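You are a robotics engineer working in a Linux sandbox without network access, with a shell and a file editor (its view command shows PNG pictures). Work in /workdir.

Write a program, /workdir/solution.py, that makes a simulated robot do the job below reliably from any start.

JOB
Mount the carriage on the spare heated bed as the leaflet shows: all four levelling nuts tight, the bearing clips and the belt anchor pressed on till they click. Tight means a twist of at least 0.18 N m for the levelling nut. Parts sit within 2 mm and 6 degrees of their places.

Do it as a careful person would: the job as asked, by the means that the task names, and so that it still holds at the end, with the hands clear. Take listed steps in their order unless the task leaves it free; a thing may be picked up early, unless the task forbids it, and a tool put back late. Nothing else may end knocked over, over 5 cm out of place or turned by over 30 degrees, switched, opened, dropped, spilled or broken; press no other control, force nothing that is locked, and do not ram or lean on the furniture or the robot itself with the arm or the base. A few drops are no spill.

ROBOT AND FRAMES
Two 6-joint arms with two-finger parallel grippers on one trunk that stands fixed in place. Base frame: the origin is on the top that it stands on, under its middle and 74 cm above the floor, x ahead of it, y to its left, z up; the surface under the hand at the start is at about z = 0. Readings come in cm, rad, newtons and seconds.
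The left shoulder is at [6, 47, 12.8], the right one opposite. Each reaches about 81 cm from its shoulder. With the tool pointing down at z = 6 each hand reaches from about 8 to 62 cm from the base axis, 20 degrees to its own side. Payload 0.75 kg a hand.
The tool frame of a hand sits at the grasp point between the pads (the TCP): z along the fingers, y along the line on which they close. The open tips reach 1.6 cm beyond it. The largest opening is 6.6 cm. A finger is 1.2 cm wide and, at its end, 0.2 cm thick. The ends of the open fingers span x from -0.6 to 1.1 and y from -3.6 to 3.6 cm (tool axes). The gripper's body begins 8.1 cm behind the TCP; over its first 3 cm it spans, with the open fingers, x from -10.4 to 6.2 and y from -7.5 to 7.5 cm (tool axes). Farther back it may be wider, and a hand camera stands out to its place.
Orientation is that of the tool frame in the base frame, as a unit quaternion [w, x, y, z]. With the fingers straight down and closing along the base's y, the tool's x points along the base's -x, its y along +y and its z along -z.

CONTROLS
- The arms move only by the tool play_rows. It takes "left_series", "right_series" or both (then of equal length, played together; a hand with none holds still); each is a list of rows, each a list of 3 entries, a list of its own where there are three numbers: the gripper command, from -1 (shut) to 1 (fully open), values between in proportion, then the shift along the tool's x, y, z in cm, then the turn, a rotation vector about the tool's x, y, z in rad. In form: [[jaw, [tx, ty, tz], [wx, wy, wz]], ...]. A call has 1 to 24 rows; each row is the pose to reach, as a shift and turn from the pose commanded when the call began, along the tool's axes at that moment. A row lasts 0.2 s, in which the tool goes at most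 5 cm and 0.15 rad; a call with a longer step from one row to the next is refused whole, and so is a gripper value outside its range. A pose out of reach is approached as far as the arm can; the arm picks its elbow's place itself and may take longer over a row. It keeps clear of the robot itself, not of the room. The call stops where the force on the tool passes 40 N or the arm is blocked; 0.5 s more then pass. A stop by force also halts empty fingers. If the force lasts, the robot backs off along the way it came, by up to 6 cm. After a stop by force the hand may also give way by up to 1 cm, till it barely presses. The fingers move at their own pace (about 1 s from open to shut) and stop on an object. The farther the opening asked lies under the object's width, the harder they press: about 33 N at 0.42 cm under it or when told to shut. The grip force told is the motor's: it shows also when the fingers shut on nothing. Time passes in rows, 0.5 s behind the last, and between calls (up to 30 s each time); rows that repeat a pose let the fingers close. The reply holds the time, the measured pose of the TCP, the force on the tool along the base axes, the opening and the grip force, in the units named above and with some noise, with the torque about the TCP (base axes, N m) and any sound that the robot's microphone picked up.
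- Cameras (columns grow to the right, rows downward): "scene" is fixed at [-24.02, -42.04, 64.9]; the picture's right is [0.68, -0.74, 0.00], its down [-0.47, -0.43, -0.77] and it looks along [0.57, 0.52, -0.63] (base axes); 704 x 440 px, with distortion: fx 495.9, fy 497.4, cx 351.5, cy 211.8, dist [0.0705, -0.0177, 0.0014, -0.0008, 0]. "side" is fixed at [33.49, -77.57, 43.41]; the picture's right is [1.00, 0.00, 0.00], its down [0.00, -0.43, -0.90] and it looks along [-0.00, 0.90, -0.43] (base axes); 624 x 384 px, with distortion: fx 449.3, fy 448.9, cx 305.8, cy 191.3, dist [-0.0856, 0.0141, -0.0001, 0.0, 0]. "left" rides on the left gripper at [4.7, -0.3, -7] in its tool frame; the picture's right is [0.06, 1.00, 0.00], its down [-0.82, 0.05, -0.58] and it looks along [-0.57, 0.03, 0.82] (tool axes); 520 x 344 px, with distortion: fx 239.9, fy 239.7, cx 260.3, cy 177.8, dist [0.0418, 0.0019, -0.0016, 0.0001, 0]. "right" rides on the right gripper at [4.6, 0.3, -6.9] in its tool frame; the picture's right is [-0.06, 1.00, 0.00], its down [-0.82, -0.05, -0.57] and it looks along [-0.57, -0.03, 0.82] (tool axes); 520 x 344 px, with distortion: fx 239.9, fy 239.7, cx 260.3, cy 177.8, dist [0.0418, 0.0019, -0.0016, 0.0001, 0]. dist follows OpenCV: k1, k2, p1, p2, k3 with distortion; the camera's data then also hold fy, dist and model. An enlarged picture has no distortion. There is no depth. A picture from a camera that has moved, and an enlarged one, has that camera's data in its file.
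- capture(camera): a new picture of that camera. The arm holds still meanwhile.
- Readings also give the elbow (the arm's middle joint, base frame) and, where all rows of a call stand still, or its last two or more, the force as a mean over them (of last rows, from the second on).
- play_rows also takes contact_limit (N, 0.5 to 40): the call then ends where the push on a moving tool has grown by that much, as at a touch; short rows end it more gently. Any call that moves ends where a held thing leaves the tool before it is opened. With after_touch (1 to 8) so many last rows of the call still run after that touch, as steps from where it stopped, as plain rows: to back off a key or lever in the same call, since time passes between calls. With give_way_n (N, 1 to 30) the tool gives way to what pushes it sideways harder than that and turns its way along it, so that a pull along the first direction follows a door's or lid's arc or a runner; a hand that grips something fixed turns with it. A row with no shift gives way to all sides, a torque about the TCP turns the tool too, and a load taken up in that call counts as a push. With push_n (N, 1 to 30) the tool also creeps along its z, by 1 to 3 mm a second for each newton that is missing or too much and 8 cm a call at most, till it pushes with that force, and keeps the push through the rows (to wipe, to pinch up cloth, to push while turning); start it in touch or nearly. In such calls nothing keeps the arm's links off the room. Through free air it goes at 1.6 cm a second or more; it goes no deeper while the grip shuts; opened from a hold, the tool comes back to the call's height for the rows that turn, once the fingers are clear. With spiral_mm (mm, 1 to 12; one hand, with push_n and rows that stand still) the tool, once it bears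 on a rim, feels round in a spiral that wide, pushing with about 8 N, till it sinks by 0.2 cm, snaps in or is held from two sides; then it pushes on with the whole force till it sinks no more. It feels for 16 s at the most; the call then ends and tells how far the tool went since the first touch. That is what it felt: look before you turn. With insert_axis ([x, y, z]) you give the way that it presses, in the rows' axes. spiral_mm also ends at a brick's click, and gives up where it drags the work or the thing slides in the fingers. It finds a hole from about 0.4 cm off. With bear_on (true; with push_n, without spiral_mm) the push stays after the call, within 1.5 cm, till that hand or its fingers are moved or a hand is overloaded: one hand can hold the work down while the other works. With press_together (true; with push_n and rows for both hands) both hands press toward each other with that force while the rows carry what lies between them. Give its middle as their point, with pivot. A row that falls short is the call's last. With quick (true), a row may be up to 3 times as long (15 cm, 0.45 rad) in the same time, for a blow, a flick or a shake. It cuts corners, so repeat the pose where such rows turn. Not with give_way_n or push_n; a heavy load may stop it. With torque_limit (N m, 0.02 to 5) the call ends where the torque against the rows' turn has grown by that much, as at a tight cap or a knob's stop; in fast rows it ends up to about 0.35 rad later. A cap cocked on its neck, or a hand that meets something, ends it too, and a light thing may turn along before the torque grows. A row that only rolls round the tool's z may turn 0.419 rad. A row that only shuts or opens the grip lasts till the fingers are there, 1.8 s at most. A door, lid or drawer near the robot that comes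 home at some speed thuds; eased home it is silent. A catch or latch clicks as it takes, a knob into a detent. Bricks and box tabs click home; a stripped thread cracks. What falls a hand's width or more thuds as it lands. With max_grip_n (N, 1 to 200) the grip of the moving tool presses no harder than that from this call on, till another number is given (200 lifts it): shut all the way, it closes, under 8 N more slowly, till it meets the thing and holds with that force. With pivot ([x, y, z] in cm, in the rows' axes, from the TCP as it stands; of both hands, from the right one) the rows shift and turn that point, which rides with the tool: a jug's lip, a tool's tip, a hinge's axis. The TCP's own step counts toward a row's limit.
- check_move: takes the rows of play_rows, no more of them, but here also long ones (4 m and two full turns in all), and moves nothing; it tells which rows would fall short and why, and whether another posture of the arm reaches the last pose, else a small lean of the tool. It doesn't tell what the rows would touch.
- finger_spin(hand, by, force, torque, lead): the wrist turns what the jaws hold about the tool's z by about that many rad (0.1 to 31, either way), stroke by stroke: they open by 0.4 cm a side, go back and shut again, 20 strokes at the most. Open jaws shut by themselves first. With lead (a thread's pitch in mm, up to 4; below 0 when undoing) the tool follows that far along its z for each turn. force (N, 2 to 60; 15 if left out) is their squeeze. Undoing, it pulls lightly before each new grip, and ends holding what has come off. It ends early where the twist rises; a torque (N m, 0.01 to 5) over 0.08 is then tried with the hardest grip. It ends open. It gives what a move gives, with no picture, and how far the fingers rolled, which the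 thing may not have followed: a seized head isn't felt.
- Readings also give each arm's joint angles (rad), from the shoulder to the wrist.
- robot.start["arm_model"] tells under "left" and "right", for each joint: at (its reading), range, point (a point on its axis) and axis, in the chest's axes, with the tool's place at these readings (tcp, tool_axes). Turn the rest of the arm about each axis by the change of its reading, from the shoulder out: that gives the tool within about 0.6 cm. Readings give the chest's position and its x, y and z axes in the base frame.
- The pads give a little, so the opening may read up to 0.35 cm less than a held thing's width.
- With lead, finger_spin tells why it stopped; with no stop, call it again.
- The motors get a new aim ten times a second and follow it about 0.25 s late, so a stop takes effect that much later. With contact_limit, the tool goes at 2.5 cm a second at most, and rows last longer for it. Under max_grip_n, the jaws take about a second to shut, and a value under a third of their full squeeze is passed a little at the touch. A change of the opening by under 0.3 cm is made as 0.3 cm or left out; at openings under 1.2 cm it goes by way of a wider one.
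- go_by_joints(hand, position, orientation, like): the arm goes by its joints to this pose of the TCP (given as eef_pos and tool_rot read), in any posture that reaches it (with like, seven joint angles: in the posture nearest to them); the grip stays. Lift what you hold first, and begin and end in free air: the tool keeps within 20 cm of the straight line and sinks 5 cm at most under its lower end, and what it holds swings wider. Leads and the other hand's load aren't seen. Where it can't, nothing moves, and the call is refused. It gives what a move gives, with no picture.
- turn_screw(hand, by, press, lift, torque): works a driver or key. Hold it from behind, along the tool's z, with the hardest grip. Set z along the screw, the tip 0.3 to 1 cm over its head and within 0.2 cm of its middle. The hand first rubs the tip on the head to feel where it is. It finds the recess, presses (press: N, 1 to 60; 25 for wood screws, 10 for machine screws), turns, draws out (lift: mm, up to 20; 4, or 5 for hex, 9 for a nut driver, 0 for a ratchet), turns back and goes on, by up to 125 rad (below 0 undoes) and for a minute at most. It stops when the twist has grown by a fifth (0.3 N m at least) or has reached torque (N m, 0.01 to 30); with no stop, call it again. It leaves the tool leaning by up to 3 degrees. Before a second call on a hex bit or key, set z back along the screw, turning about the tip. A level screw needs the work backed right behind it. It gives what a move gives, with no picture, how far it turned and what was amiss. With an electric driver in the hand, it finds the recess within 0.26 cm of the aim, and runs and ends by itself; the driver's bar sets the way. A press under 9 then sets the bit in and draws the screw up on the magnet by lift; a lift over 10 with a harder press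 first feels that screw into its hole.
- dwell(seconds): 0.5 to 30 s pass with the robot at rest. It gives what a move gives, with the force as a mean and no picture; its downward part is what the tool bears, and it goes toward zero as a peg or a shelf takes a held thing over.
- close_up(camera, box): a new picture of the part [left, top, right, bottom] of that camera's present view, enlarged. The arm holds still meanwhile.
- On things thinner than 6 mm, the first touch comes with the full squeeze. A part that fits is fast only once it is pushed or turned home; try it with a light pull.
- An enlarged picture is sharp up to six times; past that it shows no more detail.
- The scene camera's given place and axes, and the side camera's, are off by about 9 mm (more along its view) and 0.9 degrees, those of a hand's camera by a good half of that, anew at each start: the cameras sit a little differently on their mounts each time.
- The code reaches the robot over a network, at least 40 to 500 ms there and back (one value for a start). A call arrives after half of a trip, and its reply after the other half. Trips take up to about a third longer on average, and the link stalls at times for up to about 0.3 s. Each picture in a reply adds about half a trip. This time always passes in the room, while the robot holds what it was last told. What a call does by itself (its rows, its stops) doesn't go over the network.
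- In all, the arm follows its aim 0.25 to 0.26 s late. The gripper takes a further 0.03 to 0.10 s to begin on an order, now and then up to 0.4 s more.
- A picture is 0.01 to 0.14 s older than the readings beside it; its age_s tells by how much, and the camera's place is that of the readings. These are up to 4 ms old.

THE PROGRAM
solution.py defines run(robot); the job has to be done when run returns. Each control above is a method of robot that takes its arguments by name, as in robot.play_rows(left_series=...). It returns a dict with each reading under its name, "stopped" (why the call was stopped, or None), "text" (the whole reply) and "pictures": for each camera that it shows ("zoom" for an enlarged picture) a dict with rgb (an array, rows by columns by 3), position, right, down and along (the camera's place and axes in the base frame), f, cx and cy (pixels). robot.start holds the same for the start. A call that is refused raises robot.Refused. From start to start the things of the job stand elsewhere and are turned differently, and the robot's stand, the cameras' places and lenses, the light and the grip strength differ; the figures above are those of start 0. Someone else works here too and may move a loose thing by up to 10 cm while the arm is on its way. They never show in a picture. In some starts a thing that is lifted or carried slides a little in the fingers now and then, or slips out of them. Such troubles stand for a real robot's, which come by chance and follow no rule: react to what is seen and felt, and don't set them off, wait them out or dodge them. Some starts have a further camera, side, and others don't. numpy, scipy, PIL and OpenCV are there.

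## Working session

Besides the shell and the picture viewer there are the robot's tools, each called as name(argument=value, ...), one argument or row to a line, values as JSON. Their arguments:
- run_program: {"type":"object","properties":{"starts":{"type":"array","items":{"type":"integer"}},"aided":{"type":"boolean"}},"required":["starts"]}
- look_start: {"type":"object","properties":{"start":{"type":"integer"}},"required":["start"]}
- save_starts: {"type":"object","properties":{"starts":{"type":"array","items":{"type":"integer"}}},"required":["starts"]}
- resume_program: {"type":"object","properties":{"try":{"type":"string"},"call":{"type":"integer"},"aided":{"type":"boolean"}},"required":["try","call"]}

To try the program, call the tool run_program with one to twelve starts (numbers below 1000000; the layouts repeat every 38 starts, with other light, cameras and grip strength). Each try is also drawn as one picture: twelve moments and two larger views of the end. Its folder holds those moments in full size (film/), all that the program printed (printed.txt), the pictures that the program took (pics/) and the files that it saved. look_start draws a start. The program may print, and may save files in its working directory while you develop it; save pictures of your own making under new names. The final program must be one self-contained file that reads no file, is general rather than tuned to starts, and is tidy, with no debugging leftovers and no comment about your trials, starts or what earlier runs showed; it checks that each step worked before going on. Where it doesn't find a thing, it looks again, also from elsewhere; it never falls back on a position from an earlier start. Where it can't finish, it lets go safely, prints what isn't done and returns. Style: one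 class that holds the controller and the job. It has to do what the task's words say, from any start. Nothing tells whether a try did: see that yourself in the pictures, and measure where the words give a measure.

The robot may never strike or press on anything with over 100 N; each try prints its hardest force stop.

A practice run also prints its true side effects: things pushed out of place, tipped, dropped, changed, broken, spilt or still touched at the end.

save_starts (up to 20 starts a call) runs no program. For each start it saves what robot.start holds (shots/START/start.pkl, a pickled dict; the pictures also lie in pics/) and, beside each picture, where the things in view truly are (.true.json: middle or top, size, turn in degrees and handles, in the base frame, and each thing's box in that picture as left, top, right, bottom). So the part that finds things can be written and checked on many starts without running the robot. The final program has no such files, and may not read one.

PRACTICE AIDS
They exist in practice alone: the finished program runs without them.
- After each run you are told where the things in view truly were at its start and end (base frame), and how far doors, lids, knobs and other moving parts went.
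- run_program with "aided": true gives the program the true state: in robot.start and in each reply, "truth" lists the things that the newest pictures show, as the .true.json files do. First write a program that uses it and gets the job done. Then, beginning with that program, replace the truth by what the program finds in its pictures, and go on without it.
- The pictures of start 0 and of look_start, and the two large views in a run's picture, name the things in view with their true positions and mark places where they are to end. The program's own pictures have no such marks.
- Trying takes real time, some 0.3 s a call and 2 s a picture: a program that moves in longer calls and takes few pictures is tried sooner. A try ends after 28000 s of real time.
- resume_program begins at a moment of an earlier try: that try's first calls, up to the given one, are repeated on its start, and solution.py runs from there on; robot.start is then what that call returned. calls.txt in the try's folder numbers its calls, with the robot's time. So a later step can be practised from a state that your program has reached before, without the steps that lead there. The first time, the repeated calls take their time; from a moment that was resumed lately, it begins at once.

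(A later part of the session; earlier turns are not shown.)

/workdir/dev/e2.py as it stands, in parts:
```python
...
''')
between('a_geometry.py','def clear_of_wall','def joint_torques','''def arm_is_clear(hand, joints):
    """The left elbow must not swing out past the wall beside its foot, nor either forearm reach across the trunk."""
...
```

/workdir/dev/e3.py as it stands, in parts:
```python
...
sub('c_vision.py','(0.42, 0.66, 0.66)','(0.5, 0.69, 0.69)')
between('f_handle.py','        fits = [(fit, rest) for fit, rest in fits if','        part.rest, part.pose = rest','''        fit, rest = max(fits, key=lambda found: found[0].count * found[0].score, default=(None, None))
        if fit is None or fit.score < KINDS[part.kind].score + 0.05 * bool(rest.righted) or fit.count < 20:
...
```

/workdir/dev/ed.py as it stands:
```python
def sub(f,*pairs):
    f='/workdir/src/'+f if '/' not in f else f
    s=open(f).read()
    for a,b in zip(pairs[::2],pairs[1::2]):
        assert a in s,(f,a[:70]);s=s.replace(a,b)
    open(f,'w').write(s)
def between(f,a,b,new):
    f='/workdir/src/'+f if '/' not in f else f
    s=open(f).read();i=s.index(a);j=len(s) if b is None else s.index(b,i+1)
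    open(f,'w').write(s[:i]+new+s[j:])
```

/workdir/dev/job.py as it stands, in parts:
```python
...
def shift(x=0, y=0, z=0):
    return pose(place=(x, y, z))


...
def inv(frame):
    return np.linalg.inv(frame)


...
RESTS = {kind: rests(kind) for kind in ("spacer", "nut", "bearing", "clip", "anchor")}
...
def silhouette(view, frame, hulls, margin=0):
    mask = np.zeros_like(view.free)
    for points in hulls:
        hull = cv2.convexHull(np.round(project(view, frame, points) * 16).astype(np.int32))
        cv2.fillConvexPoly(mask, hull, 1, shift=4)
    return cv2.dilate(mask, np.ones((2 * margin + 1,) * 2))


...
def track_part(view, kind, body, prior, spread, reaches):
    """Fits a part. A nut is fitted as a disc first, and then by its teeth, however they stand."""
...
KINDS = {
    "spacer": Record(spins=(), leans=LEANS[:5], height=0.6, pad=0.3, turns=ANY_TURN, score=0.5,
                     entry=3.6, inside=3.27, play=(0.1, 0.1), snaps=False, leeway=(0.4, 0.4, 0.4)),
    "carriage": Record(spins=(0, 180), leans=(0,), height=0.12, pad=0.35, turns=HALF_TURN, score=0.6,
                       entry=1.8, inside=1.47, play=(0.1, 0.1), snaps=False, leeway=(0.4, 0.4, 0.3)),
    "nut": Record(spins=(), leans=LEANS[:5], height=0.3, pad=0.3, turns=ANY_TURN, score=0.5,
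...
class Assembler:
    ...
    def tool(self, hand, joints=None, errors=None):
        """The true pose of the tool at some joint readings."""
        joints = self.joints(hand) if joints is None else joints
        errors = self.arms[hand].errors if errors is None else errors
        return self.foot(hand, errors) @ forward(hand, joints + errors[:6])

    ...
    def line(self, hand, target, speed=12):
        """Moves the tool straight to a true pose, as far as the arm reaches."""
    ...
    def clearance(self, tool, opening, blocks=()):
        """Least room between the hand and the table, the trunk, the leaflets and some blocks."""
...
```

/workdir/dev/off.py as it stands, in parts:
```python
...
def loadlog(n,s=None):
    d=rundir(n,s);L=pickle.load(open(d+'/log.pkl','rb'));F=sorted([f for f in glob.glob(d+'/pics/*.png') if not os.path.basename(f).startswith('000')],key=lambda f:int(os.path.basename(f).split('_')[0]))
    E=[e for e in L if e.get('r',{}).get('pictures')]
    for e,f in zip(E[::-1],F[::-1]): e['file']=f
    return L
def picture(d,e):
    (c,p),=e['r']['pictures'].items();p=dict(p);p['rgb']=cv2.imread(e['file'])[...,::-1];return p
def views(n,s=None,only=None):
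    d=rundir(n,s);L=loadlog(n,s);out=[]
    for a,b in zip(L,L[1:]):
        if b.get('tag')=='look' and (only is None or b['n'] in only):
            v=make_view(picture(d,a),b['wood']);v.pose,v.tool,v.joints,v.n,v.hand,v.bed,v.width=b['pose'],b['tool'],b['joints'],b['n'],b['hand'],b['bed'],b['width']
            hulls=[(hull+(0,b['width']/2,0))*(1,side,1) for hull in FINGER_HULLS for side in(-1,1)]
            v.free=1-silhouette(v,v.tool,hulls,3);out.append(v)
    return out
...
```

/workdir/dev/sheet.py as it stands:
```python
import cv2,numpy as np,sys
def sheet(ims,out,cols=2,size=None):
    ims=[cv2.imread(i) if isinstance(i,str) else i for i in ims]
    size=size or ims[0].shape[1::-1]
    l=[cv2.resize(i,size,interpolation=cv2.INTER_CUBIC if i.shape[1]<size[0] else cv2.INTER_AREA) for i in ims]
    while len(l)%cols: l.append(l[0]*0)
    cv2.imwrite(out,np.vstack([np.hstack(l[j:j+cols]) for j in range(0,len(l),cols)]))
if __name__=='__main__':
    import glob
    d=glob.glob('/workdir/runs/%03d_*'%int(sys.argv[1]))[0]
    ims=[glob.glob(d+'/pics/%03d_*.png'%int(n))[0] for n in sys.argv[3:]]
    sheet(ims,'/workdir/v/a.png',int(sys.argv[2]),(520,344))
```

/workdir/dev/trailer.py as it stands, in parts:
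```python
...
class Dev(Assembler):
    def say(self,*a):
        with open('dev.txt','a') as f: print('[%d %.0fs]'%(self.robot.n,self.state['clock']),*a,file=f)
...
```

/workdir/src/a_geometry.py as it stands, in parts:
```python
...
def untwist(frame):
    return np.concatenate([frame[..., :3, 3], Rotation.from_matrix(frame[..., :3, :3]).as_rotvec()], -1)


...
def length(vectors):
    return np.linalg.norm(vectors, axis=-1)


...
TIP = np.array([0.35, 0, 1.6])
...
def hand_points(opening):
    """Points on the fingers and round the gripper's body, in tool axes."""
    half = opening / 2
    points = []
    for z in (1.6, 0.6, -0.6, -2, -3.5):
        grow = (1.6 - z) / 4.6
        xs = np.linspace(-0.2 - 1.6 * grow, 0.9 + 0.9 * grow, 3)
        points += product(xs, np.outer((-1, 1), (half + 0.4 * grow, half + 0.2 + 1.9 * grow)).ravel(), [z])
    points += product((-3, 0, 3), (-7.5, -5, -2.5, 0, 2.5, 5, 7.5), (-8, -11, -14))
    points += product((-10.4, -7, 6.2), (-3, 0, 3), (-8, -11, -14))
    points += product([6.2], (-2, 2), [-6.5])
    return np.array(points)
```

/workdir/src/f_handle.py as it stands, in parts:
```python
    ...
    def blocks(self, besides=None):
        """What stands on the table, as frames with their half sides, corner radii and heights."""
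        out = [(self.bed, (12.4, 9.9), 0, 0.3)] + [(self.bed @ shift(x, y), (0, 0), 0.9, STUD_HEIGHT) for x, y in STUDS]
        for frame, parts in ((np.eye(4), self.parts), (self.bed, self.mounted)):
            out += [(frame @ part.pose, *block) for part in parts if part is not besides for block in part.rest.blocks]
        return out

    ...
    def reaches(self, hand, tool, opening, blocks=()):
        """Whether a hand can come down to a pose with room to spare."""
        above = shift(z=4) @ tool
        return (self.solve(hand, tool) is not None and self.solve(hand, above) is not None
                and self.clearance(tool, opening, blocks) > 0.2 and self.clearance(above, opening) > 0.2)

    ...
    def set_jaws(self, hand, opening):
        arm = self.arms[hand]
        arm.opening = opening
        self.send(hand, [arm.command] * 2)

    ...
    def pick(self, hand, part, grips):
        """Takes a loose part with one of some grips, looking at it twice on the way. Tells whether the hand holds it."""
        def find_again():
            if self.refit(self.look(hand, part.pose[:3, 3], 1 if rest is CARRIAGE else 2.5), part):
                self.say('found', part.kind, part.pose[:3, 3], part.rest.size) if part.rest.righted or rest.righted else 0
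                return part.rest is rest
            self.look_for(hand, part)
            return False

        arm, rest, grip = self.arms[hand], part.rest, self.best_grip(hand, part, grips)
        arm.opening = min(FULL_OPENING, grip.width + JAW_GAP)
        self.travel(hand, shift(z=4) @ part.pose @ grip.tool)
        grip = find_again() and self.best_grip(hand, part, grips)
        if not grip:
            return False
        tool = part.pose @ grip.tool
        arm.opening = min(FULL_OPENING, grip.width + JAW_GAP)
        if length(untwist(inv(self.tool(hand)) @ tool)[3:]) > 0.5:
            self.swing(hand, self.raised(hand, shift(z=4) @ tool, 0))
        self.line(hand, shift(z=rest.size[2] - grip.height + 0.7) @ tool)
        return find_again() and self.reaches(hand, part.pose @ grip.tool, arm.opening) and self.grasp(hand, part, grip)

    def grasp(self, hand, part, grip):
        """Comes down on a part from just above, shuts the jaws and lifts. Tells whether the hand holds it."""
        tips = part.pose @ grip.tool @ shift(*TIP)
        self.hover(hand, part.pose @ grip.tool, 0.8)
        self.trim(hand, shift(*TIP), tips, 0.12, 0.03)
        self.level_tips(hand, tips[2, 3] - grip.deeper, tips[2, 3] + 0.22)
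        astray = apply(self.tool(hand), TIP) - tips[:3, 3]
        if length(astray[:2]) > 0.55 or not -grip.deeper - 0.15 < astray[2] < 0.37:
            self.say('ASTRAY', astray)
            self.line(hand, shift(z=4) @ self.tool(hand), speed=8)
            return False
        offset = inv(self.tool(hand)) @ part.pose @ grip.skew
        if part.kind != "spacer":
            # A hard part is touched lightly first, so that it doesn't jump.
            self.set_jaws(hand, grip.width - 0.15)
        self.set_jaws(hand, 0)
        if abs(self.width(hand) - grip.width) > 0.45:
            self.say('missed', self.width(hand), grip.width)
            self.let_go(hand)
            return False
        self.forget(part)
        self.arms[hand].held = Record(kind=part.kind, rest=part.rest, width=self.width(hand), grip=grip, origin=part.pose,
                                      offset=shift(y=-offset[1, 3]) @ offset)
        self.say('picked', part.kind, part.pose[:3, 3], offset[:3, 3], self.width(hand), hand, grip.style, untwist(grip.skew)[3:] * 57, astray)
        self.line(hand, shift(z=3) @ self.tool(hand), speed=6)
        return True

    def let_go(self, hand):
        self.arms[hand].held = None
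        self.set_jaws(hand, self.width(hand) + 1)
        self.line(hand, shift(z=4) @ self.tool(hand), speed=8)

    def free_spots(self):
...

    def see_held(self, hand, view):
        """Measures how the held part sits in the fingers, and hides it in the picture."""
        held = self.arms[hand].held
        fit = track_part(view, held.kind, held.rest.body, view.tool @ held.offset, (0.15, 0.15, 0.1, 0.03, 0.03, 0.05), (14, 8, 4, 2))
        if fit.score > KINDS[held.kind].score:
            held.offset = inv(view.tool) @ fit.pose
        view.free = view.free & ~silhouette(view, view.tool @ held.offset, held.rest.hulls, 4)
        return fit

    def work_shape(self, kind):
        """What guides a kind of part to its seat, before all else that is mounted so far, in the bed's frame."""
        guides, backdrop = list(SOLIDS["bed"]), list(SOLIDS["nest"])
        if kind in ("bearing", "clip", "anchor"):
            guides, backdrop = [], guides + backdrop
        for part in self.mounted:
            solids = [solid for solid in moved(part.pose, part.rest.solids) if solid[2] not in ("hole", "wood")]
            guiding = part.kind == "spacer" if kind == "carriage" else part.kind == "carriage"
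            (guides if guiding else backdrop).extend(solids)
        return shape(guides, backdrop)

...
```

View /workdir/v/b.png

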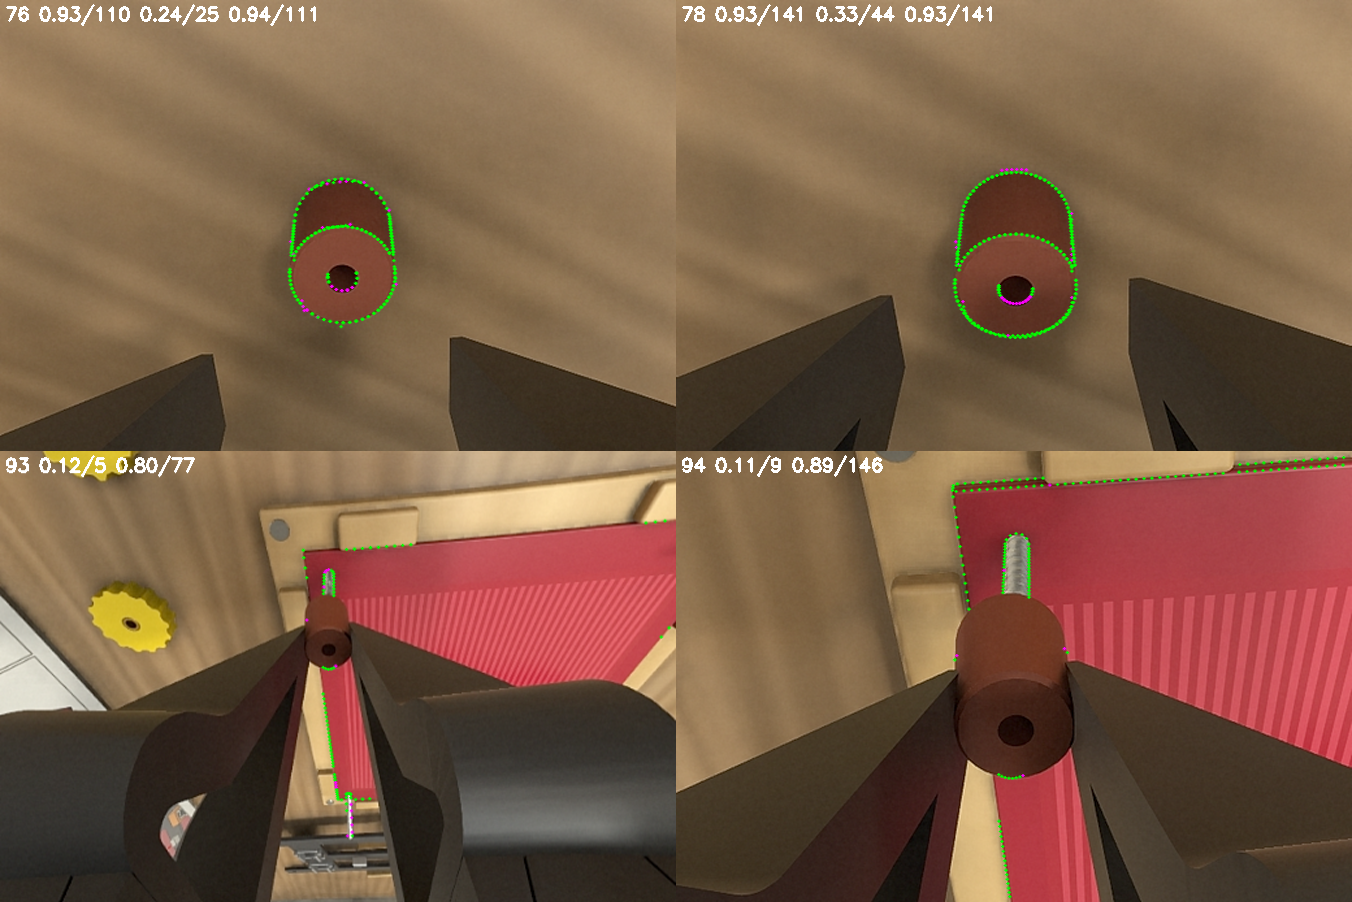

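View /workdir/v/a.png

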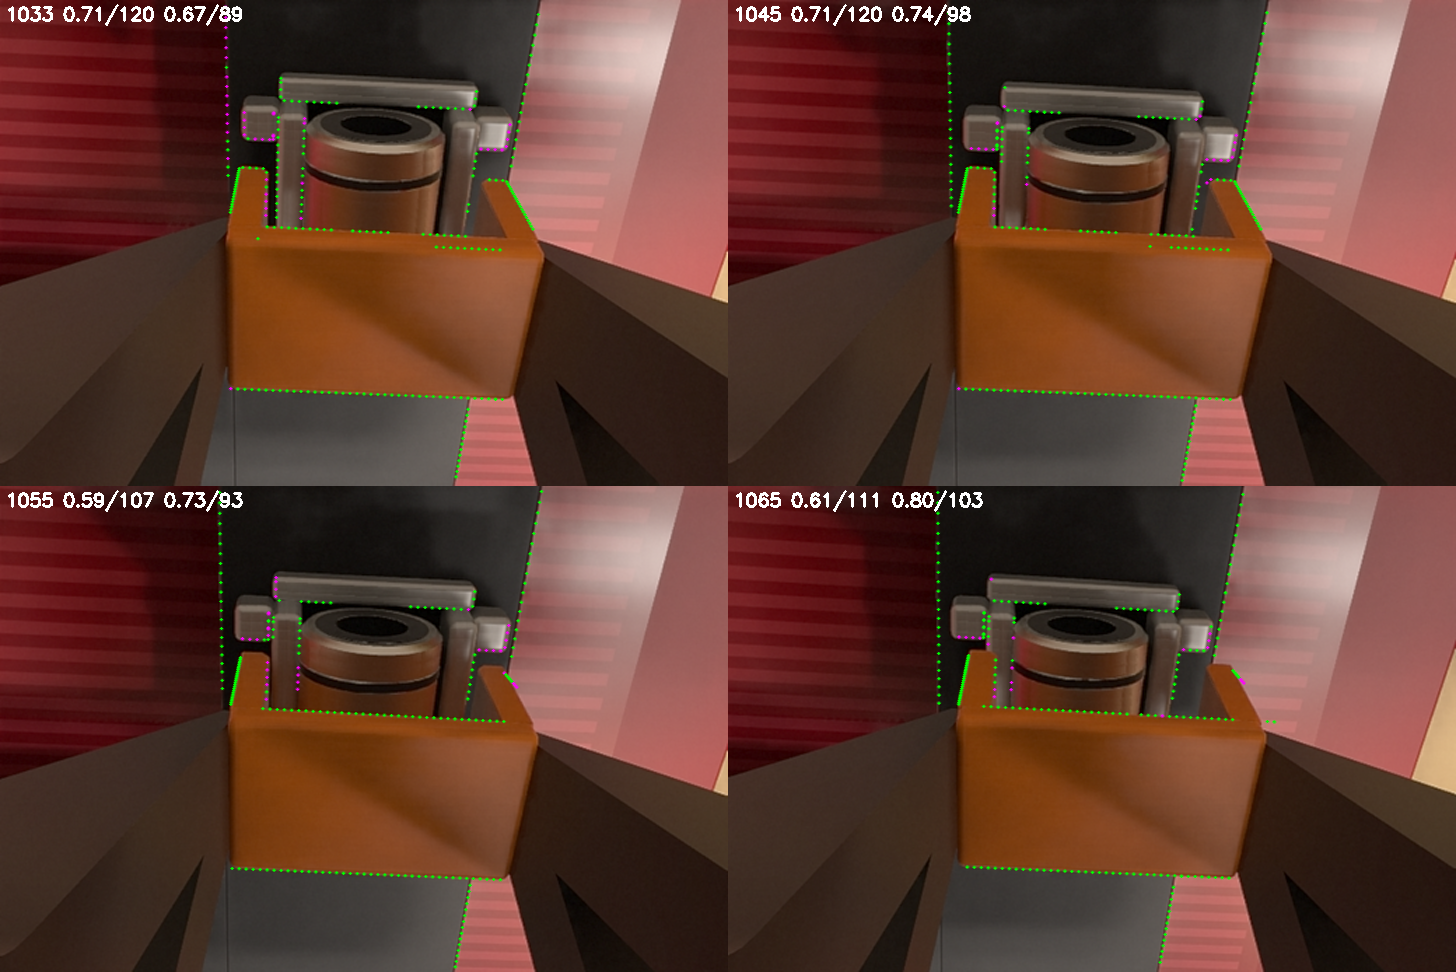

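```bash
cd /workdir/dev; cat > sh1.py <<'E'
from off import *
import time
def held_fits(n,s,a,b):
    L=loadlog(n,s)
    for v in views(n,s,range(a,b+1)):
        F=[e for e in L if e.get('tag')=='fit' and e['view']==v.n]
        yield v,F
def test(n,s,a,b,kind,first):
    rest=RESTS[kind][0];off=first
    for v,F in held_fits(n,s,a,b):
        if off is None: off=inv(v.tool)@F[0]['pose']
        prior=v.tool@off
        out=[]
        for dx,dz in [(0,0),(0,.25),(0,.5),(0,-.25),(.2,0),(-.2,0)]:
            p=v.tool@shift(dx,0,dz)@off
            f=track_part(v,kind,rest.body,p,(0.15,0.15,0.1,0.03,0.03,0.05),(14,8,4,2) if dx==dz==0 else (8,4,2))
            o=inv(v.tool)@f.pose;out.append((f.count,f.score,o))
        print(v.n,' | '.join('%d %.2f %s %.1f'%(c,sc,o[[0,2],3],o[2,1]*57) for c,sc,o in out))
test(42,55,1029,1095,'clip',None)
print();test(42,57,1205,1265,'clip',None)
print();test(42,53,90,125,'spacer',None)
E
python sh1.py
```

```text
1029 49 0.75 [0.3  2.48] -0.2 | 48 0.74 [0.29 2.53] -0.4 | 27 0.42 [0.3  2.89] -1.2 | 47 0.72 [0.32 2.44] 0.0 | 49 0.75 [0.31 2.48] -0.3 | 49 0.75 [0.3  2.49] -0.1
1032 47 0.72 [0.31 2.45] -0.2 | 31 0.47 [0.31 2.74] 0.0 | 29 0.44 [0.3  2.89] -1.4 | 47 0.72 [0.33 2.41] 0.0 | 46 0.72 [0.32 2.45] -0.3 | 46 0.71 [0.31 2.46] -0.1
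1033 119 0.70 [0.3  2.44] -0.0 | 78 0.45 [0.3  2.74] -0.1 | 76 0.44 [0.31 2.8 ] -1.0 | 119 0.70 [0.3  2.44] -0.0 | 59 0.33 [0.41 2.48] -0.1 | 18 0.11 [0.15 2.48] -0.2
1044 46 0.71 [0.31 2.45] -0.2 | 31 0.46 [0.31 2.74] -0.1 | 31 0.47 [0.31 2.88] -1.6 | 45 0.69 [0.33 2.4 ] 0.1 | 45 0.69 [0.32 2.45] -0.2 | 46 0.71 [0.31 2.46] -0.1
1045 120 0.71 [0.3  2.44] -0.0 | 79 0.46 [0.3  2.74] -0.1 | 77 0.45 [0.31 2.79] -1.1 | 120 0.71 [0.3  2.44] -0.0 | 37 0.20 [0.42 2.49] 0.7 | 117 0.69 [0.3  2.44] 0.0
1054 47 0.66 [0.39 2.43] 3.1 | 45 0.67 [0.32 2.69] -0.2 | 34 0.49 [0.31 2.97] 0.1 | 28 0.42 [0.37 2.34] 1.6 | 47 0.66 [0.41 2.42] 2.9 | 44 0.67 [0.33 2.65] 0.1
1055 111 0.65 [0.3  2.69] 0.1 | 111 0.65 [0.29 2.69] 0.1 | 84 0.48 [0.3  2.98] -0.1 | 47 0.28 [0.36 2.25] -0.2 | 105 0.56 [0.46 2.34] 2.4 | 17 0.10 [0.15 2.48] -0.2
1064 45 0.68 [0.33 2.65] -0.1 | 45 0.67 [0.31 2.7 ] -0.3 | 46 0.70 [0.3  2.75] -0.5 | 29 0.43 [0.36 2.34] 1.5 | 39 0.56 [0.48 2.37] 1.7 | 45 0.68 [0.32 2.66] -0.0
1065 126 0.73 [0.29 2.68] 0.1 | 126 0.73 [0.29 2.69] 0.1 | 81 0.46 [0.3  2.98] -0.2 | 36 0.22 [0.3  2.23] -0.2 | 117 0.63 [0.38 2.4 ] 3.7 | 20 0.12 [0.18 2.48] -0.2
1072 45 0.63 [0.4  2.43] 3.2 | 45 0.67 [0.31 2.69] -0.1 | 34 0.49 [0.31 2.98] -0.0 | 24 0.36 [0.45 2.26] 0.8 | 42 0.59 [0.48 2.36] 1.8 | 44 0.67 [0.32 2.65] 0.2
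1073 118 0.69 [0.3  2.68] -0.0 | 119 0.70 [0.3  2.69] -0.1 | 86 0.49 [0.3  2.98] -0.3 | 37 0.22 [0.3  2.21] -0.3 | 117 0.64 [0.38 2.4 ] 3.6 | 21 0.13 [0.21 2.46] -0.3
1083 48 0.73 [0.33 2.65] 0.0 | 48 0.72 [0.31 2.69] -0.2 | 48 0.73 [0.3  2.75] -0.4 | 28 0.42 [0.44 2.27] 0.8 | 41 0.58 [0.46 2.38] 2.0 | 48 0.73 [0.32 2.65] 0.1
1084 118 0.69 [0.3  2.68] -0.2 | 121 0.70 [0.3  2.69] -0.2 | 85 0.48 [0.3  2.99] -0.3 | 32 0.19 [0.3  2.23] -0.3 | 106 0.57 [0.46 2.34] 2.4 | 15 0.09 [0.14 2.48] -0.2
1094 46 0.70 [0.32 2.65] 0.1 | 48 0.72 [0.31 2.69] -0.1 | 47 0.71 [0.29 2.75] -0.3 | 31 0.46 [0.36 2.35] 1.5 | 41 0.58 [0.48 2.36] 1.8 | 46 0.70 [0.32 2.66] 0.2
1095 130 0.76 [0.3  2.68] -0.0 | 130 0.76 [0.3  2.69] -0.0 | 84 0.48 [0.3  2.98] -0.1 | 46 0.27 [0.36 2.23] -0.3 | 118 0.64 [0.38 2.41] 3.7 | 18 0.11 [0.18 2.48] -0.2

1205 41 0.64 [0.17 2.37] 0.4 | 43 0.67 [0.15 2.42] 0.2 | 26 0.39 [0.16 2.82] -0.8 | 44 0.69 [0.18 2.32] 0.7 | 42 0.66 [0.17 2.37] 0.4 | 41 0.64 [0.16 2.37] 0.5
1208 45 0.69 [0.18 2.34] 0.4 | 42 0.66 [0.16 2.42] -0.0 | 25 0.37 [0.17 2.8 ] -0.9 | 46 0.71 [0.21 2.25] 0.6 | 29 0.43 [0.21 2.36] 1.1 | 44 0.68 [0.17 2.35] 0.5
1209 117 0.70 [0.16 2.34] 0.5 | 63 0.38 [0.15 2.62] 0.8 | 62 0.36 [0.17 2.71] -0.6 | 113 0.68 [0.16 2.33] 0.6 | 19 0.10 [0.34 2.4 ] 0.7 | 15 0.10 [-0.01  2.35] 0.7
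1217 42 0.66 [0.17 2.33] 0.7 | 28 0.44 [0.16 2.61] 1.1 | 23 0.36 [0.09 2.85] 0.4 | 45 0.69 [0.19 2.28] 0.8 | 29 0.43 [0.19 2.31] 3.0 | 40 0.63 [0.16 2.34] 1.0
1218 120 0.72 [0.17 2.32] 0.6 | 68 0.41 [0.12 2.49] 3.0 | 63 0.36 [0.17 2.7 ] -0.5 | 120 0.72 [0.17 2.31] 0.7 | 27 0.15 [0.37 2.37] -0.0 | 15 0.10 [-0.01  2.36] 0.5
1228 34 0.51 [0.16 2.4 ] 3.2 | 26 0.40 [0.17 2.62] 0.7 | 25 0.37 [0.17 2.79] -0.9 | 44 0.68 [0.19 2.27] 0.9 | 36 0.55 [0.21 2.23] 3.4 | 41 0.64 [0.17 2.33] 0.8
1229 116 0.69 [0.17 2.33] 0.5 | 72 0.42 [0.12 2.5 ] 2.7 | 40 0.23 [0.16 2.87] 0.7 | 117 0.70 [0.17 2.32] 0.6 | 22 0.12 [0.39 2.38] 0.1 | 17 0.11 [-0.    2.37] 0.4
1240 43 0.67 [0.17 2.34] 0.6 | 27 0.42 [0.16 2.62] 0.9 | 22 0.35 [0.08 2.87] 0.6 | 47 0.72 [0.19 2.28] 0.9 | 30 0.45 [0.18 2.34] 2.3 | 42 0.67 [0.16 2.35] 0.8
1241 108 0.65 [0.16 2.33] 0.8 | 69 0.41 [0.15 2.63] 0.7 | 63 0.36 [0.17 2.71] -0.7 | 110 0.66 [0.16 2.32] 0.9 | 16 0.09 [0.36 2.4 ] 0.8 | 14 0.09 [0.01 2.34] 0.2
1254 26 0.40 [0.18 2.34] 2.3 | 26 0.40 [0.17 2.63] 0.6 | 26 0.39 [0.16 2.8 ] -0.8 | 35 0.55 [0.22 2.25] 0.5 | 29 0.45 [0.2  2.27] 3.1 | 42 0.65 [0.17 2.33] 0.8
1255 118 0.70 [0.17 2.31] 0.6 | 68 0.40 [0.17 2.66] 0.1 | 67 0.39 [0.19 2.74] -1.2 | 114 0.68 [0.18 2.3 ] 0.6 | 21 0.11 [0.38 2.41] 0.6 | 12 0.08 [-0.01  2.36] 0.5
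1264 43 0.66 [0.17 2.34] 0.8 | 27 0.44 [0.09 2.53] 0.7 | 21 0.33 [0.1  2.86] 0.2 | 42 0.66 [0.18 2.28] 1.0 | 29 0.44 [0.16 2.36] 3.2 | 42 0.66 [0.16 2.34] 0.9
1265 115 0.69 [0.16 2.33] 0.8 | 69 0.42 [0.12 2.52] 2.5 | 59 0.34 [0.19 2.72] -1.1 | 111 0.66 [0.16 2.32] 0.8 | 28 0.15 [0.3  2.39] 0.6 | 10 0.06 [-0.04  2.34] 0.2

90 6 0.14 [0.42 2.28] 5.0 | 0 0.00 [0.41 2.54] 4.9 | 35 0.80 [0.58 2.8 ] 5.4 | 8 0.17 [0.54 2.05] 4.9 | 27 0.59 [0.77 2.35] 4.4 | 0 0.00 [0.21 2.29] 4.9
93 6 0.14 [0.42 2.27] 5.0 | 30 0.68 [0.68 2.6 ] 5.0 | 31 0.70 [0.58 2.81] 5.2 | 8 0.17 [0.52 2.06] 4.8 | 23 0.50 [0.77 2.35] 4.4 | 0 0.00 [0.21 2.29] 4.9
94 9 0.11 [0.41 2.27] 5.0 | 4 0.05 [0.39 2.56] 4.8 | 43 0.44 [0.55 2.84] 6.1 | 4 0.05 [0.48 2.05] 4.5 | 9 0.10 [0.67 2.29] 3.9 | 0 0.00 [0.21 2.29] 4.9
107 6 0.15 [0.39 2.29] 4.7 | 31 0.69 [0.67 2.62] 5.2 | 35 0.80 [0.57 2.82] 4.9 | 8 0.17 [0.53 2.05] 4.7 | 22 0.48 [0.76 2.34] 5.0 | 4 0.11 [0.32 2.31] 4.6
108 8 0.10 [0.41 2.26] 5.1 | 4 0.05 [0.44 2.54] 4.9 | 42 0.43 [0.54 2.83] 4.8 | 9 0.10 [0.5  2.06] 4.7 | 6 0.07 [0.63 2.28] 4.9 | 5 0.06 [0.26 2.3 ] 4.9
124 6 0.15 [0.41 2.28] 4.9 | 13 0.30 [0.63 2.58] 4.6 | 33 0.77 [0.57 2.81] 4.8 | 8 0.17 [0.52 2.06] 4.6 | 26 0.54 [0.76 2.33] 5.1 | 0 0.00 [0.21 2.29] 4.9
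125 10 0.12 [0.41 2.26] 5.0 | 6 0.07 [0.44 2.55] 4.8 | 44 0.45 [0.52 2.85] 4.9 | 4 0.05 [0.42 2.06] 4.0 | 12 0.13 [0.7  2.31] 5.0 | 5 0.06 [0.26 2.29] 4.7
```

```bash
cd /workdir/dev; for x in "58 1400 1480" "59 670 720" "59 965 1180" "62 1320 1380" "54 485 520" "94 512 530"; do set -- $x; echo "## $x"; awk -F'[][]' -v a=$2 -v b=$3 '$2+0>=a && $2+0<=b' ../runs/042_start$1/dev.txt | grep -v 'trim\|feel\|gauge\|press ' | cut -c1-230; done
```

```text
## 58 1400 1480
[1402 2215s] picked clip [18.04  0.2  -0.05] [0.26 0.03 2.39] 2.77 right (0, 270) [0. 0. 0.] [ 0.03 -0.04 -0.01]
[1419 2238s] stop 0.19 [0. 0.] [ 0.   -0.05 -0.19]
[1422 2242s] NOTE play_rows {'heard': 'snap'}
[1426 2248s] == fitted clip
[1426 2248s] SEARCH clip
[1472 2337s] picked clip [20.63 12.18 -0.04] [ 0.37 -0.08  2.38] 1.48 left (-10, 180) [0. 0. 0.] [ 0.1   0.01 -0.04]
## 59 670 720
[687 1103s] missed 0.0 3.350281450874549
[703 1132s] picked nut [53.43  0.41  0.14] [ 0.4  -0.02  2.02] 3.28 right (-30, 0) [0. 0. 0.] [-0.1  -0.08 -0.14]
## 59 965 1180
[975 1566s] picked bearing [17.63 -0.24  0.04] [ 0.36 -0.08  2.27] 2.27 left (0, 180) [0. 0. 0.] [ 0.08 -0.05  0.02]
[989 1588s] stop 0.06 [0. 0.] [-0.09  0.06 -0.06]
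[993 1592s] sight bearing 1.00/62 [-0.02  0.11 -0.05  0.63  0.21 -0.3 ]
[993 1592s] misfit bearing 0.61/164 [-0.02  0.05 -0.02  0.23  0.   -0.08]
[993 1592s] == fitted bearing
[993 1592s] SEARCH bearing
[1048 1695s] picked bearing [ 5.66  5.59 -0.02] [-0.17 -0.15  2.  ] 2.27 right (20, 0) [0. 0. 0.] [-0.33 -0.07  0.  ]
[1075 1740s] picked bearing [17.38 -0.23  0.03] [0.43 0.04 2.36] 2.27 left (0, 180) [0. 0. 0.] [-0.03 -0.12  0.11]
[1094 1765s] stop 0.01 [0. 0.] [ 0.04 -0.06 -0.01]
[1098 1769s] sight bearing 1.00/59 [-0.11  0.01 -0.11  0.09  0.38 -0.46]
[1098 1769s] misfit bearing 0.63/160 [ 0.05 -0.   -0.02  0.13  0.    0.04]
[1098 1769s] == fitted bearing
[1112 1788s] picked clip [19.91 12.   -0.03] [ 0.34 -0.09  2.3 ] 2.78 left (0, 270) [0. 0. 0.] [ 0.09 -0.03 -0.1 ]
[1127 1809s] stop 0.22 [0. 0.] [-0.03 -0.01 -0.22]
[1130 1813s] NOTE play_rows {'heard': 'snap'}
[1134 1818s] == fitted clip
[1137 1826s] NOTE play_rows {'left hand out of reach, approached as far as the arm can': "row 9 (row 9: the arm would meet the robot's body; short by 1.4 cm and 0.052 rad)"}
[1151 1844s] picked clip [22.43 34.05 -0.02] [ 0.34 -0.1   2.53] 2.78 left (0, 270) [0. 0. 0.] [0.09 0.01 0.13]
[1164 1862s] stop 0.50 [0. 0.] [ 0.14  0.04 -0.5 ]
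[1174 1873s] stop 0.45 [0. 0.] [ 0.01  0.03 -0.45]
## 62 1320 1380
[1343 2303s] ASTRAY [-0.3   0.46 -0.09]
[1360 2328s] picked clip [15.92  0.01 -0.08] [ 0.21 -0.07  2.44] 2.78 right (10, 270) [0. 0. 0.] [-0.08  0.06  0.02]
## 54 485 520
[488 800s]   grip [0.32 0.09 2.06] 3.27
[489 806s] stroke False [0.14 0.03 2.01] 2.69 3.27 [0.1, -0.45, 0.08]
[492 811s] sight nut 0.83/270 [ -0.    -0.14   0.19   0.06   0.32 -89.58]
[494 815s]   grip [0.27 0.1  2.1 ] 3.27
[495 820s] NOTE play_rows {'stopped': 'stopped in row 11 (right hand): the held thing left the tool; the commanded pose is now the measured one'}
[496 821s] stroke False [0.36 0.58 2.41] 1.27 1.74 [0.01, -0.1, 0.0]
[499 826s] sight nut 0.87/262 [  0.05  -0.18   0.16   0.01   0.05 -89.58]
[503 833s]   grip [0.39 0.07 1.75] 3.3
[505 834s] sight nut 0.83/277 [  0.02  -0.17   0.12   0.09   0.21 -89.58]
[507 838s]   grip [0.37 0.12 2.05] 3.3
[508 844s] stroke False [-0.02  0.12  2.19] 2.69 3.18 [-0.15, -0.28, 0.04]
[511 849s] sight nut 0.84/255 [  0.01  -0.12   0.09  -0.03   0.38 -89.58]
[513 853s]   grip [0.32 0.13 2.19] 3.24
[514 857s] NOTE play_rows {'stopped': 'stopped in row 11 (right hand): the held thing left the tool; the commanded pose is now the measured one'}
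[515 858s] stroke False [0.03 0.58 2.45] 1.17 1.74 [0.02, -0.09, -0.03]
[518 863s] sight nut 0.86/262 [  0.07  -0.17   0.07   0.26   0.33 -89.58]
## 94 512 530
[521 896s] NOTE play_rows {'stopped': 'stopped in row 2 (left hand): the held thing left the tool; the commanded pose is now the measured one'}
[523 898s] picked nut [16.07  3.74  0.02] [0.32 0.01 2.09] 3.2 left (0, 0) [0. 0. 0.] [-0.01 -0.02  0.19]
```

```bash
cd /workdir/dev; cat plan.py; echo ------; cat cover.py; echo -----; cat ed.py; cat exp/e6.py; cat harness.py
```

```text
from off import *
beds=pickle.load(open('dev/beds.pkl','rb'))
NAME={'silicone spacer':'spacer','linear bearing':'bearing','levelling nut':'nut','bearing clip':'clip','belt anchor':'anchor'}
class R: start={'pictures':{}}
def job(s):
    j=Assembler(R);x,y,yaw=beds[s][:3];j.bed=shift(x,y,1.1)@turn(Z,np.pi/2);j.far_edge[:]=x+22
    j.far_edge[GRID<y-19]=80;j.far_edge[GRID>y+30]=80
    for t in truth(s):
        p=shift(*t['centre'][:2],0)@turn(Z,t['yaw']*DEG)
        if t['name'] in NAME:
            k=NAME[t['name']];j.parts.append(Record(kind=k,rest=RESTS[k][0],pose=p if not RESTS[k][0].round else shift(*p[:3,3])))
        elif t['name']=='bed carriage': j.carriage=Record(kind='carriage',pose=shift(z=t['centre'][2]-.25)@p)
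    for p in j.parts:
        if p.pose[0,3]>x+19.5 and p.pose[1,3]<y-8: j.far_edge[GRID<p.pose[1,3]+5]=80
    return j
if __name__=='__main__':
  for s in range(38):
    j=job(s);out=[]
    for p in j.parts:
        g={h:j.best_grip(h,p,True) for h in SIDE}
        if not any(g.values()):
            g={h:j.best_grip(h,p,False) for h in SIDE}
            out.append('%s(%.0f,%.0f):%s'%(p.kind,*p.pose[:2,3],'/'.join('%s%.1f'%(h[0],v.cost) for h,v in g.items() if v) or 'NONE'))
        elif not g['right']: out.append('L-'+p.kind[0])
    print(s,np.round(beds[s][:2],1),' '.join(out),flush=True)
------
from off import *
B=pickle.load(open('dev/beds2.pkl','rb'))
NAMES={'bed carriage':'carriage','silicone spacer':'spacer','linear bearing':'bearing','levelling nut':'nut','bearing clip':'clip','belt anchor':'anchor'}
def world(s):
    b=B[s%38];bed=b if np.shape(b)==(4,4) else shift(b[0],b[1],1.1)@turn(Z,b[2])
    j=mock(bed);y=GRID-bed[1,3];j.far_edge=np.where((y>-20)&(y<28),bed[0,3]+21.5,np.where((y>-70)&(y<-49),57.,72.));j.far_edge[GRID>57+(bed[1,3]-8)]=47
    for t in truth(s):
        k=NAMES[t['name']];a=t.get('yaw',0)*DEG
        j.parts.append(Record(kind=k,rest=CARRIAGE if k=='carriage' else RESTS[k][0],pose=shift(*t['centre'][:2],t['foot_top_z'][0]+.4 if k=='carriage' else 0)@turn(Z,a)))
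    return j
if __name__=='__main__':
  print(B[13],[t for t in truth(51) if t['centre'][0] in(47.3,53.0)])
  for s in range(38):
    j=world(s);out=[]
    for k,seats in STEPS.items():
        for p in [p for p in j.parts if p.kind==k and k!='carriage']:
            best=-9
            for h in SIDE:
                for g in j.grips(k,p.rest,False):
                    t=p.pose@g.tool;q=j.solve(h,t)
                    if q is not None and j.solve(h,shift(z=4)@t) is not None and q[2]>.5: best=max(best,j.clearance(t,g.width+JAW_GAP,j.blocks(p)))
            if best<.6: out.append((k,*p.pose[:2,3].round(1).tolist(),round(float(best),2)))
        j.parts=[p for p in j.parts if p.kind!=k]
        for seat in seats: j.mounted.append(Record(kind=k,rest=CARRIAGE if k=='carriage' else RESTS[k][0],pose=seat))
    print(s,out)
-----
def sub(f,*pairs):
    f='/workdir/src/'+f if '/' not in f else f
    s=open(f).read()
    for a,b in zip(pairs[::2],pairs[1::2]):
        assert a in s,(f,a[:70]);s=s.replace(a,b)
    open(f,'w').write(s)
def between(f,a,b,new):
    f='/workdir/src/'+f if '/' not in f else f
    s=open(f).read();i=s.index(a);j=len(s) if b is None else s.index(b,i+1)
    open(f,'w').write(s[:i]+new+s[j:])
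def tip(j,part,target):
    kind=part.kind;top=(part.rest.frame@inv(target.frame))[:3,2]
    pseudo=Record(**{**vars(part.rest),'righted':target,'side':round(np.arctan2(top[1],top[0])/DEG)%360})
    grips=j.grips(kind,pseudo,True);rest=part.rest
    for _ in range(4):
        hand=next((h for h in ('right','left') if j.best_grip(h,part,grips)),None)
        if hand and j.pick(hand,part,grips):
            held=j.arms[hand].held;held.offset,held.rest=held.offset@held.rest.frame@inv(target.frame),target
            j.put_down(hand,{});return hand,j.parts[-1]
        if not any(p is part for p in j.parts) or part.rest is not rest: j.say('tip lost');return None,None
        m=j.grips(kind,part.rest,False);hand=next((h for h in ('right','left') if j.best_grip(h,part,m)),None)
        if hand and j.pick(hand,part,m): j.put_down(hand,{h:grips for h in SIDE});part=j.parts[-1]
    return None,None
def experiment(j):
    j.prepare()
    odd=j.robot.start['left_eef_pos'][0]==33.01
    todo=[('spacer',[1]),('clip',[1]),('anchor',[2]),('anchor',[1,3])] if odd else [('bearing',[1]),('clip',[2]),('clip',[1,3]),('anchor',[1])]
    for kind,chain in todo:
        j.say('=====',kind,chain)
        part=min(j.loose(kind),key=lambda p:length(p.pose[:2,3]-(22,-5)))
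        for r in chain:
            hand,part=tip(j,part,RESTS[kind][r])
            if part is None: break
            j.say('tipped',r,part.pose[:3,3],heading(part.pose)/DEG)
        if part is None: continue
        others=[p for p in j.loose(kind) if p is not part]
        j.look_for(hand,part)
        hidden=[p for p in j.loose(kind) if length(p.pose[:2,3]-part.pose[:2,3])>4]
        for p in hidden: p.kind='x'+kind
        j.say('noticed',[p.pose[:3,3] for p in j.loose(kind)])
        try:
            hand=j.fetch(kind,STEPS[kind][0]);j.say('fetched',hand);j.look(hand);j.put_down(hand,{});j.look(hand)
        except RuntimeError as e: j.say(e)
        for p in hidden: p.kind=kind
    j.clear_hands()
import pickle, time, numpy as np
class Logged:
    def __init__(s,robot):
        s._r=robot;s.start=robot.start;s.Refused=robot.Refused;s.log=[];s.n=0;s.t0=time.time()
    def __getattr__(s,name):
        f=getattr(s._r,name)
        def g(**kw):
            try: r=f(**kw)
            except s.Refused as e:
                s.log.append(dict(n=s.n,name=name,kw=kw,refused=str(e)));raise
            s.n+=1
            rr={k:v for k,v in r.items() if k!='pictures'}
            rr['pictures']={c:{k:v for k,v in p.items() if k!='rgb'} for c,p in r.get('pictures',{}).items()}
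            s.log.append(dict(n=s.n,name=name,kw=kw,r=rr,t=time.time()-s.t0));return r
        return g
    def note(s,tag,**kw): s.log.append(dict(n=s.n,name='note',tag=tag,**kw))
    def save(s): pickle.dump(s.log,open('log.pkl','wb'))
```

```bash
cd /workdir; cp -r src src_042; cd dev; python - <<'E'
from ed import *
sub('a_geometry.py',
'''    """Points on the fingers and round the gripper's body, in tool axes."""''','''    """Points on the fingers, where they meet as they shut, and round the gripper's body, in tool axes."""''',
'''        points += product(xs, np.outer((-1, 1), (half + 0.4 * grow, half + 0.2 + 1.9 * grow)).ravel(), [z])
''','''        inner, outer = half + 0.4 * grow, half + 0.2 + 1.9 * grow
        points += product(xs, (-outer, -inner, 0, inner, outer), [z])
''')
sub('f_handle.py',
'''        return find_again() and self.reaches(hand, part.pose @ grip.tool, arm.opening) and self.grasp(hand, part, grip)

    def grasp(self, hand, part, grip):
        """Comes down on a part from just above, shuts the jaws and lifts. Tells whether the hand holds it."""
        tips = part.pose @ grip.tool @ shift(*TIP)
''','''        return (find_again() and self.reaches(hand, part.pose @ grip.tool, arm.opening)
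                and self.grasp(hand, part, grip, self.blocks(part)))

    def grasp(self, hand, part, grip, blocks=()):
        """Comes down on a part among some blocks, shuts the jaws and lifts. Tells whether the hand holds it."""
        arm, tips = self.arms[hand], part.pose @ grip.tool @ shift(*TIP)
''',
'''        if length(astray[:2]) > 0.55 or not -grip.deeper - 0.15 < astray[2] < 0.37:
            self.say('ASTRAY', astray)
            self.line(hand, shift(z=4) @ self.tool(hand), speed=8)
            return False
''','''        if (length(astray[:2]) > 0.55 or not -grip.deeper - 0.15 < astray[2] < 0.37
                or self.clearance(self.tool(hand), arm.opening, blocks) < 0):
            self.say('ASTRAY', astray, self.clearance(self.tool(hand), arm.opening, blocks))
            self.lift(hand, 4, blocks)
            return False
''',
'''            self.say('missed', self.width(hand), grip.width)
            self.let_go(hand)
''','''            self.say('missed', self.width(hand), grip.width)
            self.let_go(hand, blocks)
''',
'''        self.arms[hand].held = Record(kind=part.kind, rest=part.rest, width=self.width(hand), grip=grip, origin=part.pose,
                                      offset=shift(y=-offset[1, 3]) @ offset)
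''','''        arm.held = Record(kind=part.kind, rest=part.rest, width=self.width(hand), grip=grip, origin=part.pose,
                          offset=shift(y=-offset[1, 3]) @ offset)
''',
'''        self.line(hand, shift(z=3) @ self.tool(hand), speed=6)
        return True

    def let_go(self, hand):
        self.arms[hand].held = None
        self.set_jaws(hand, self.width(hand) + 1)
        self.line(hand, shift(z=4) @ self.tool(hand), speed=8)
''','''        self.lift(hand, 3, blocks)
        return True

    def lift(self, hand, height, blocks=()):
        """Lifts the hand, drawing it away from a block that it is close to."""
        tool, width = self.tool(hand), self.width(hand)
        x, y = max(product((0, -1, 1), repeat=2),
                   key=lambda way: min(self.clearance(shift(*way, 1) @ tool, width, blocks), 1.2) - 0.1 * length(way))
        self.line(hand, shift(x, y, height) @ tool, speed=2 * height)

    def let_go(self, hand, blocks=()):
        self.arms[hand].held = None
        self.set_jaws(hand, self.width(hand) + 1)
        self.lift(hand, 4, blocks)
''')
between('f_handle.py','    def see_held','    def work_shape','''    def see_held(self, hand, view):
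        """Measures how the held part sits in the fingers, where it may have slid down, and hides it in the picture."""
        def merit(fit):
            change = untwist(inv(prior) @ fit.pose)
            return fit.score - 0.1 * length(change[:3]) - 1.7 * length(change[3:5])

        held, spread = self.arms[hand].held, (0.15, 0.15, 0.1, 0.03, 0.03, 0.05)
        prior = view.tool @ held.offset
        fit = max((track_part(view, held.kind, held.rest.body, shift(z=-slid) @ prior, spread, (14, 8, 4, 2))
                   for slid in (0, 0.25, 0.5, 0.8, -0.25)), key=merit)
        if fit.score > KINDS[held.kind].score:
            held.offset = inv(view.tool) @ fit.pose
        view.free = view.free & ~silhouette(view, view.tool @ held.offset, held.rest.hulls, 4)
        return fit

''')
E
cd ..; ./mk.sh full; grep -n 'shift(z=3) @ self.tool\|shift(z=4) @ self.tool' src/*.py
```

```text
1799 dev/job.py
src/g_place.py:33:        self.line(hand, shift(z=3) @ self.tool(hand), speed=6)
src/g_place.py:216:                    self.line(hand, shift(z=3) @ self.tool(hand), speed=6)
```

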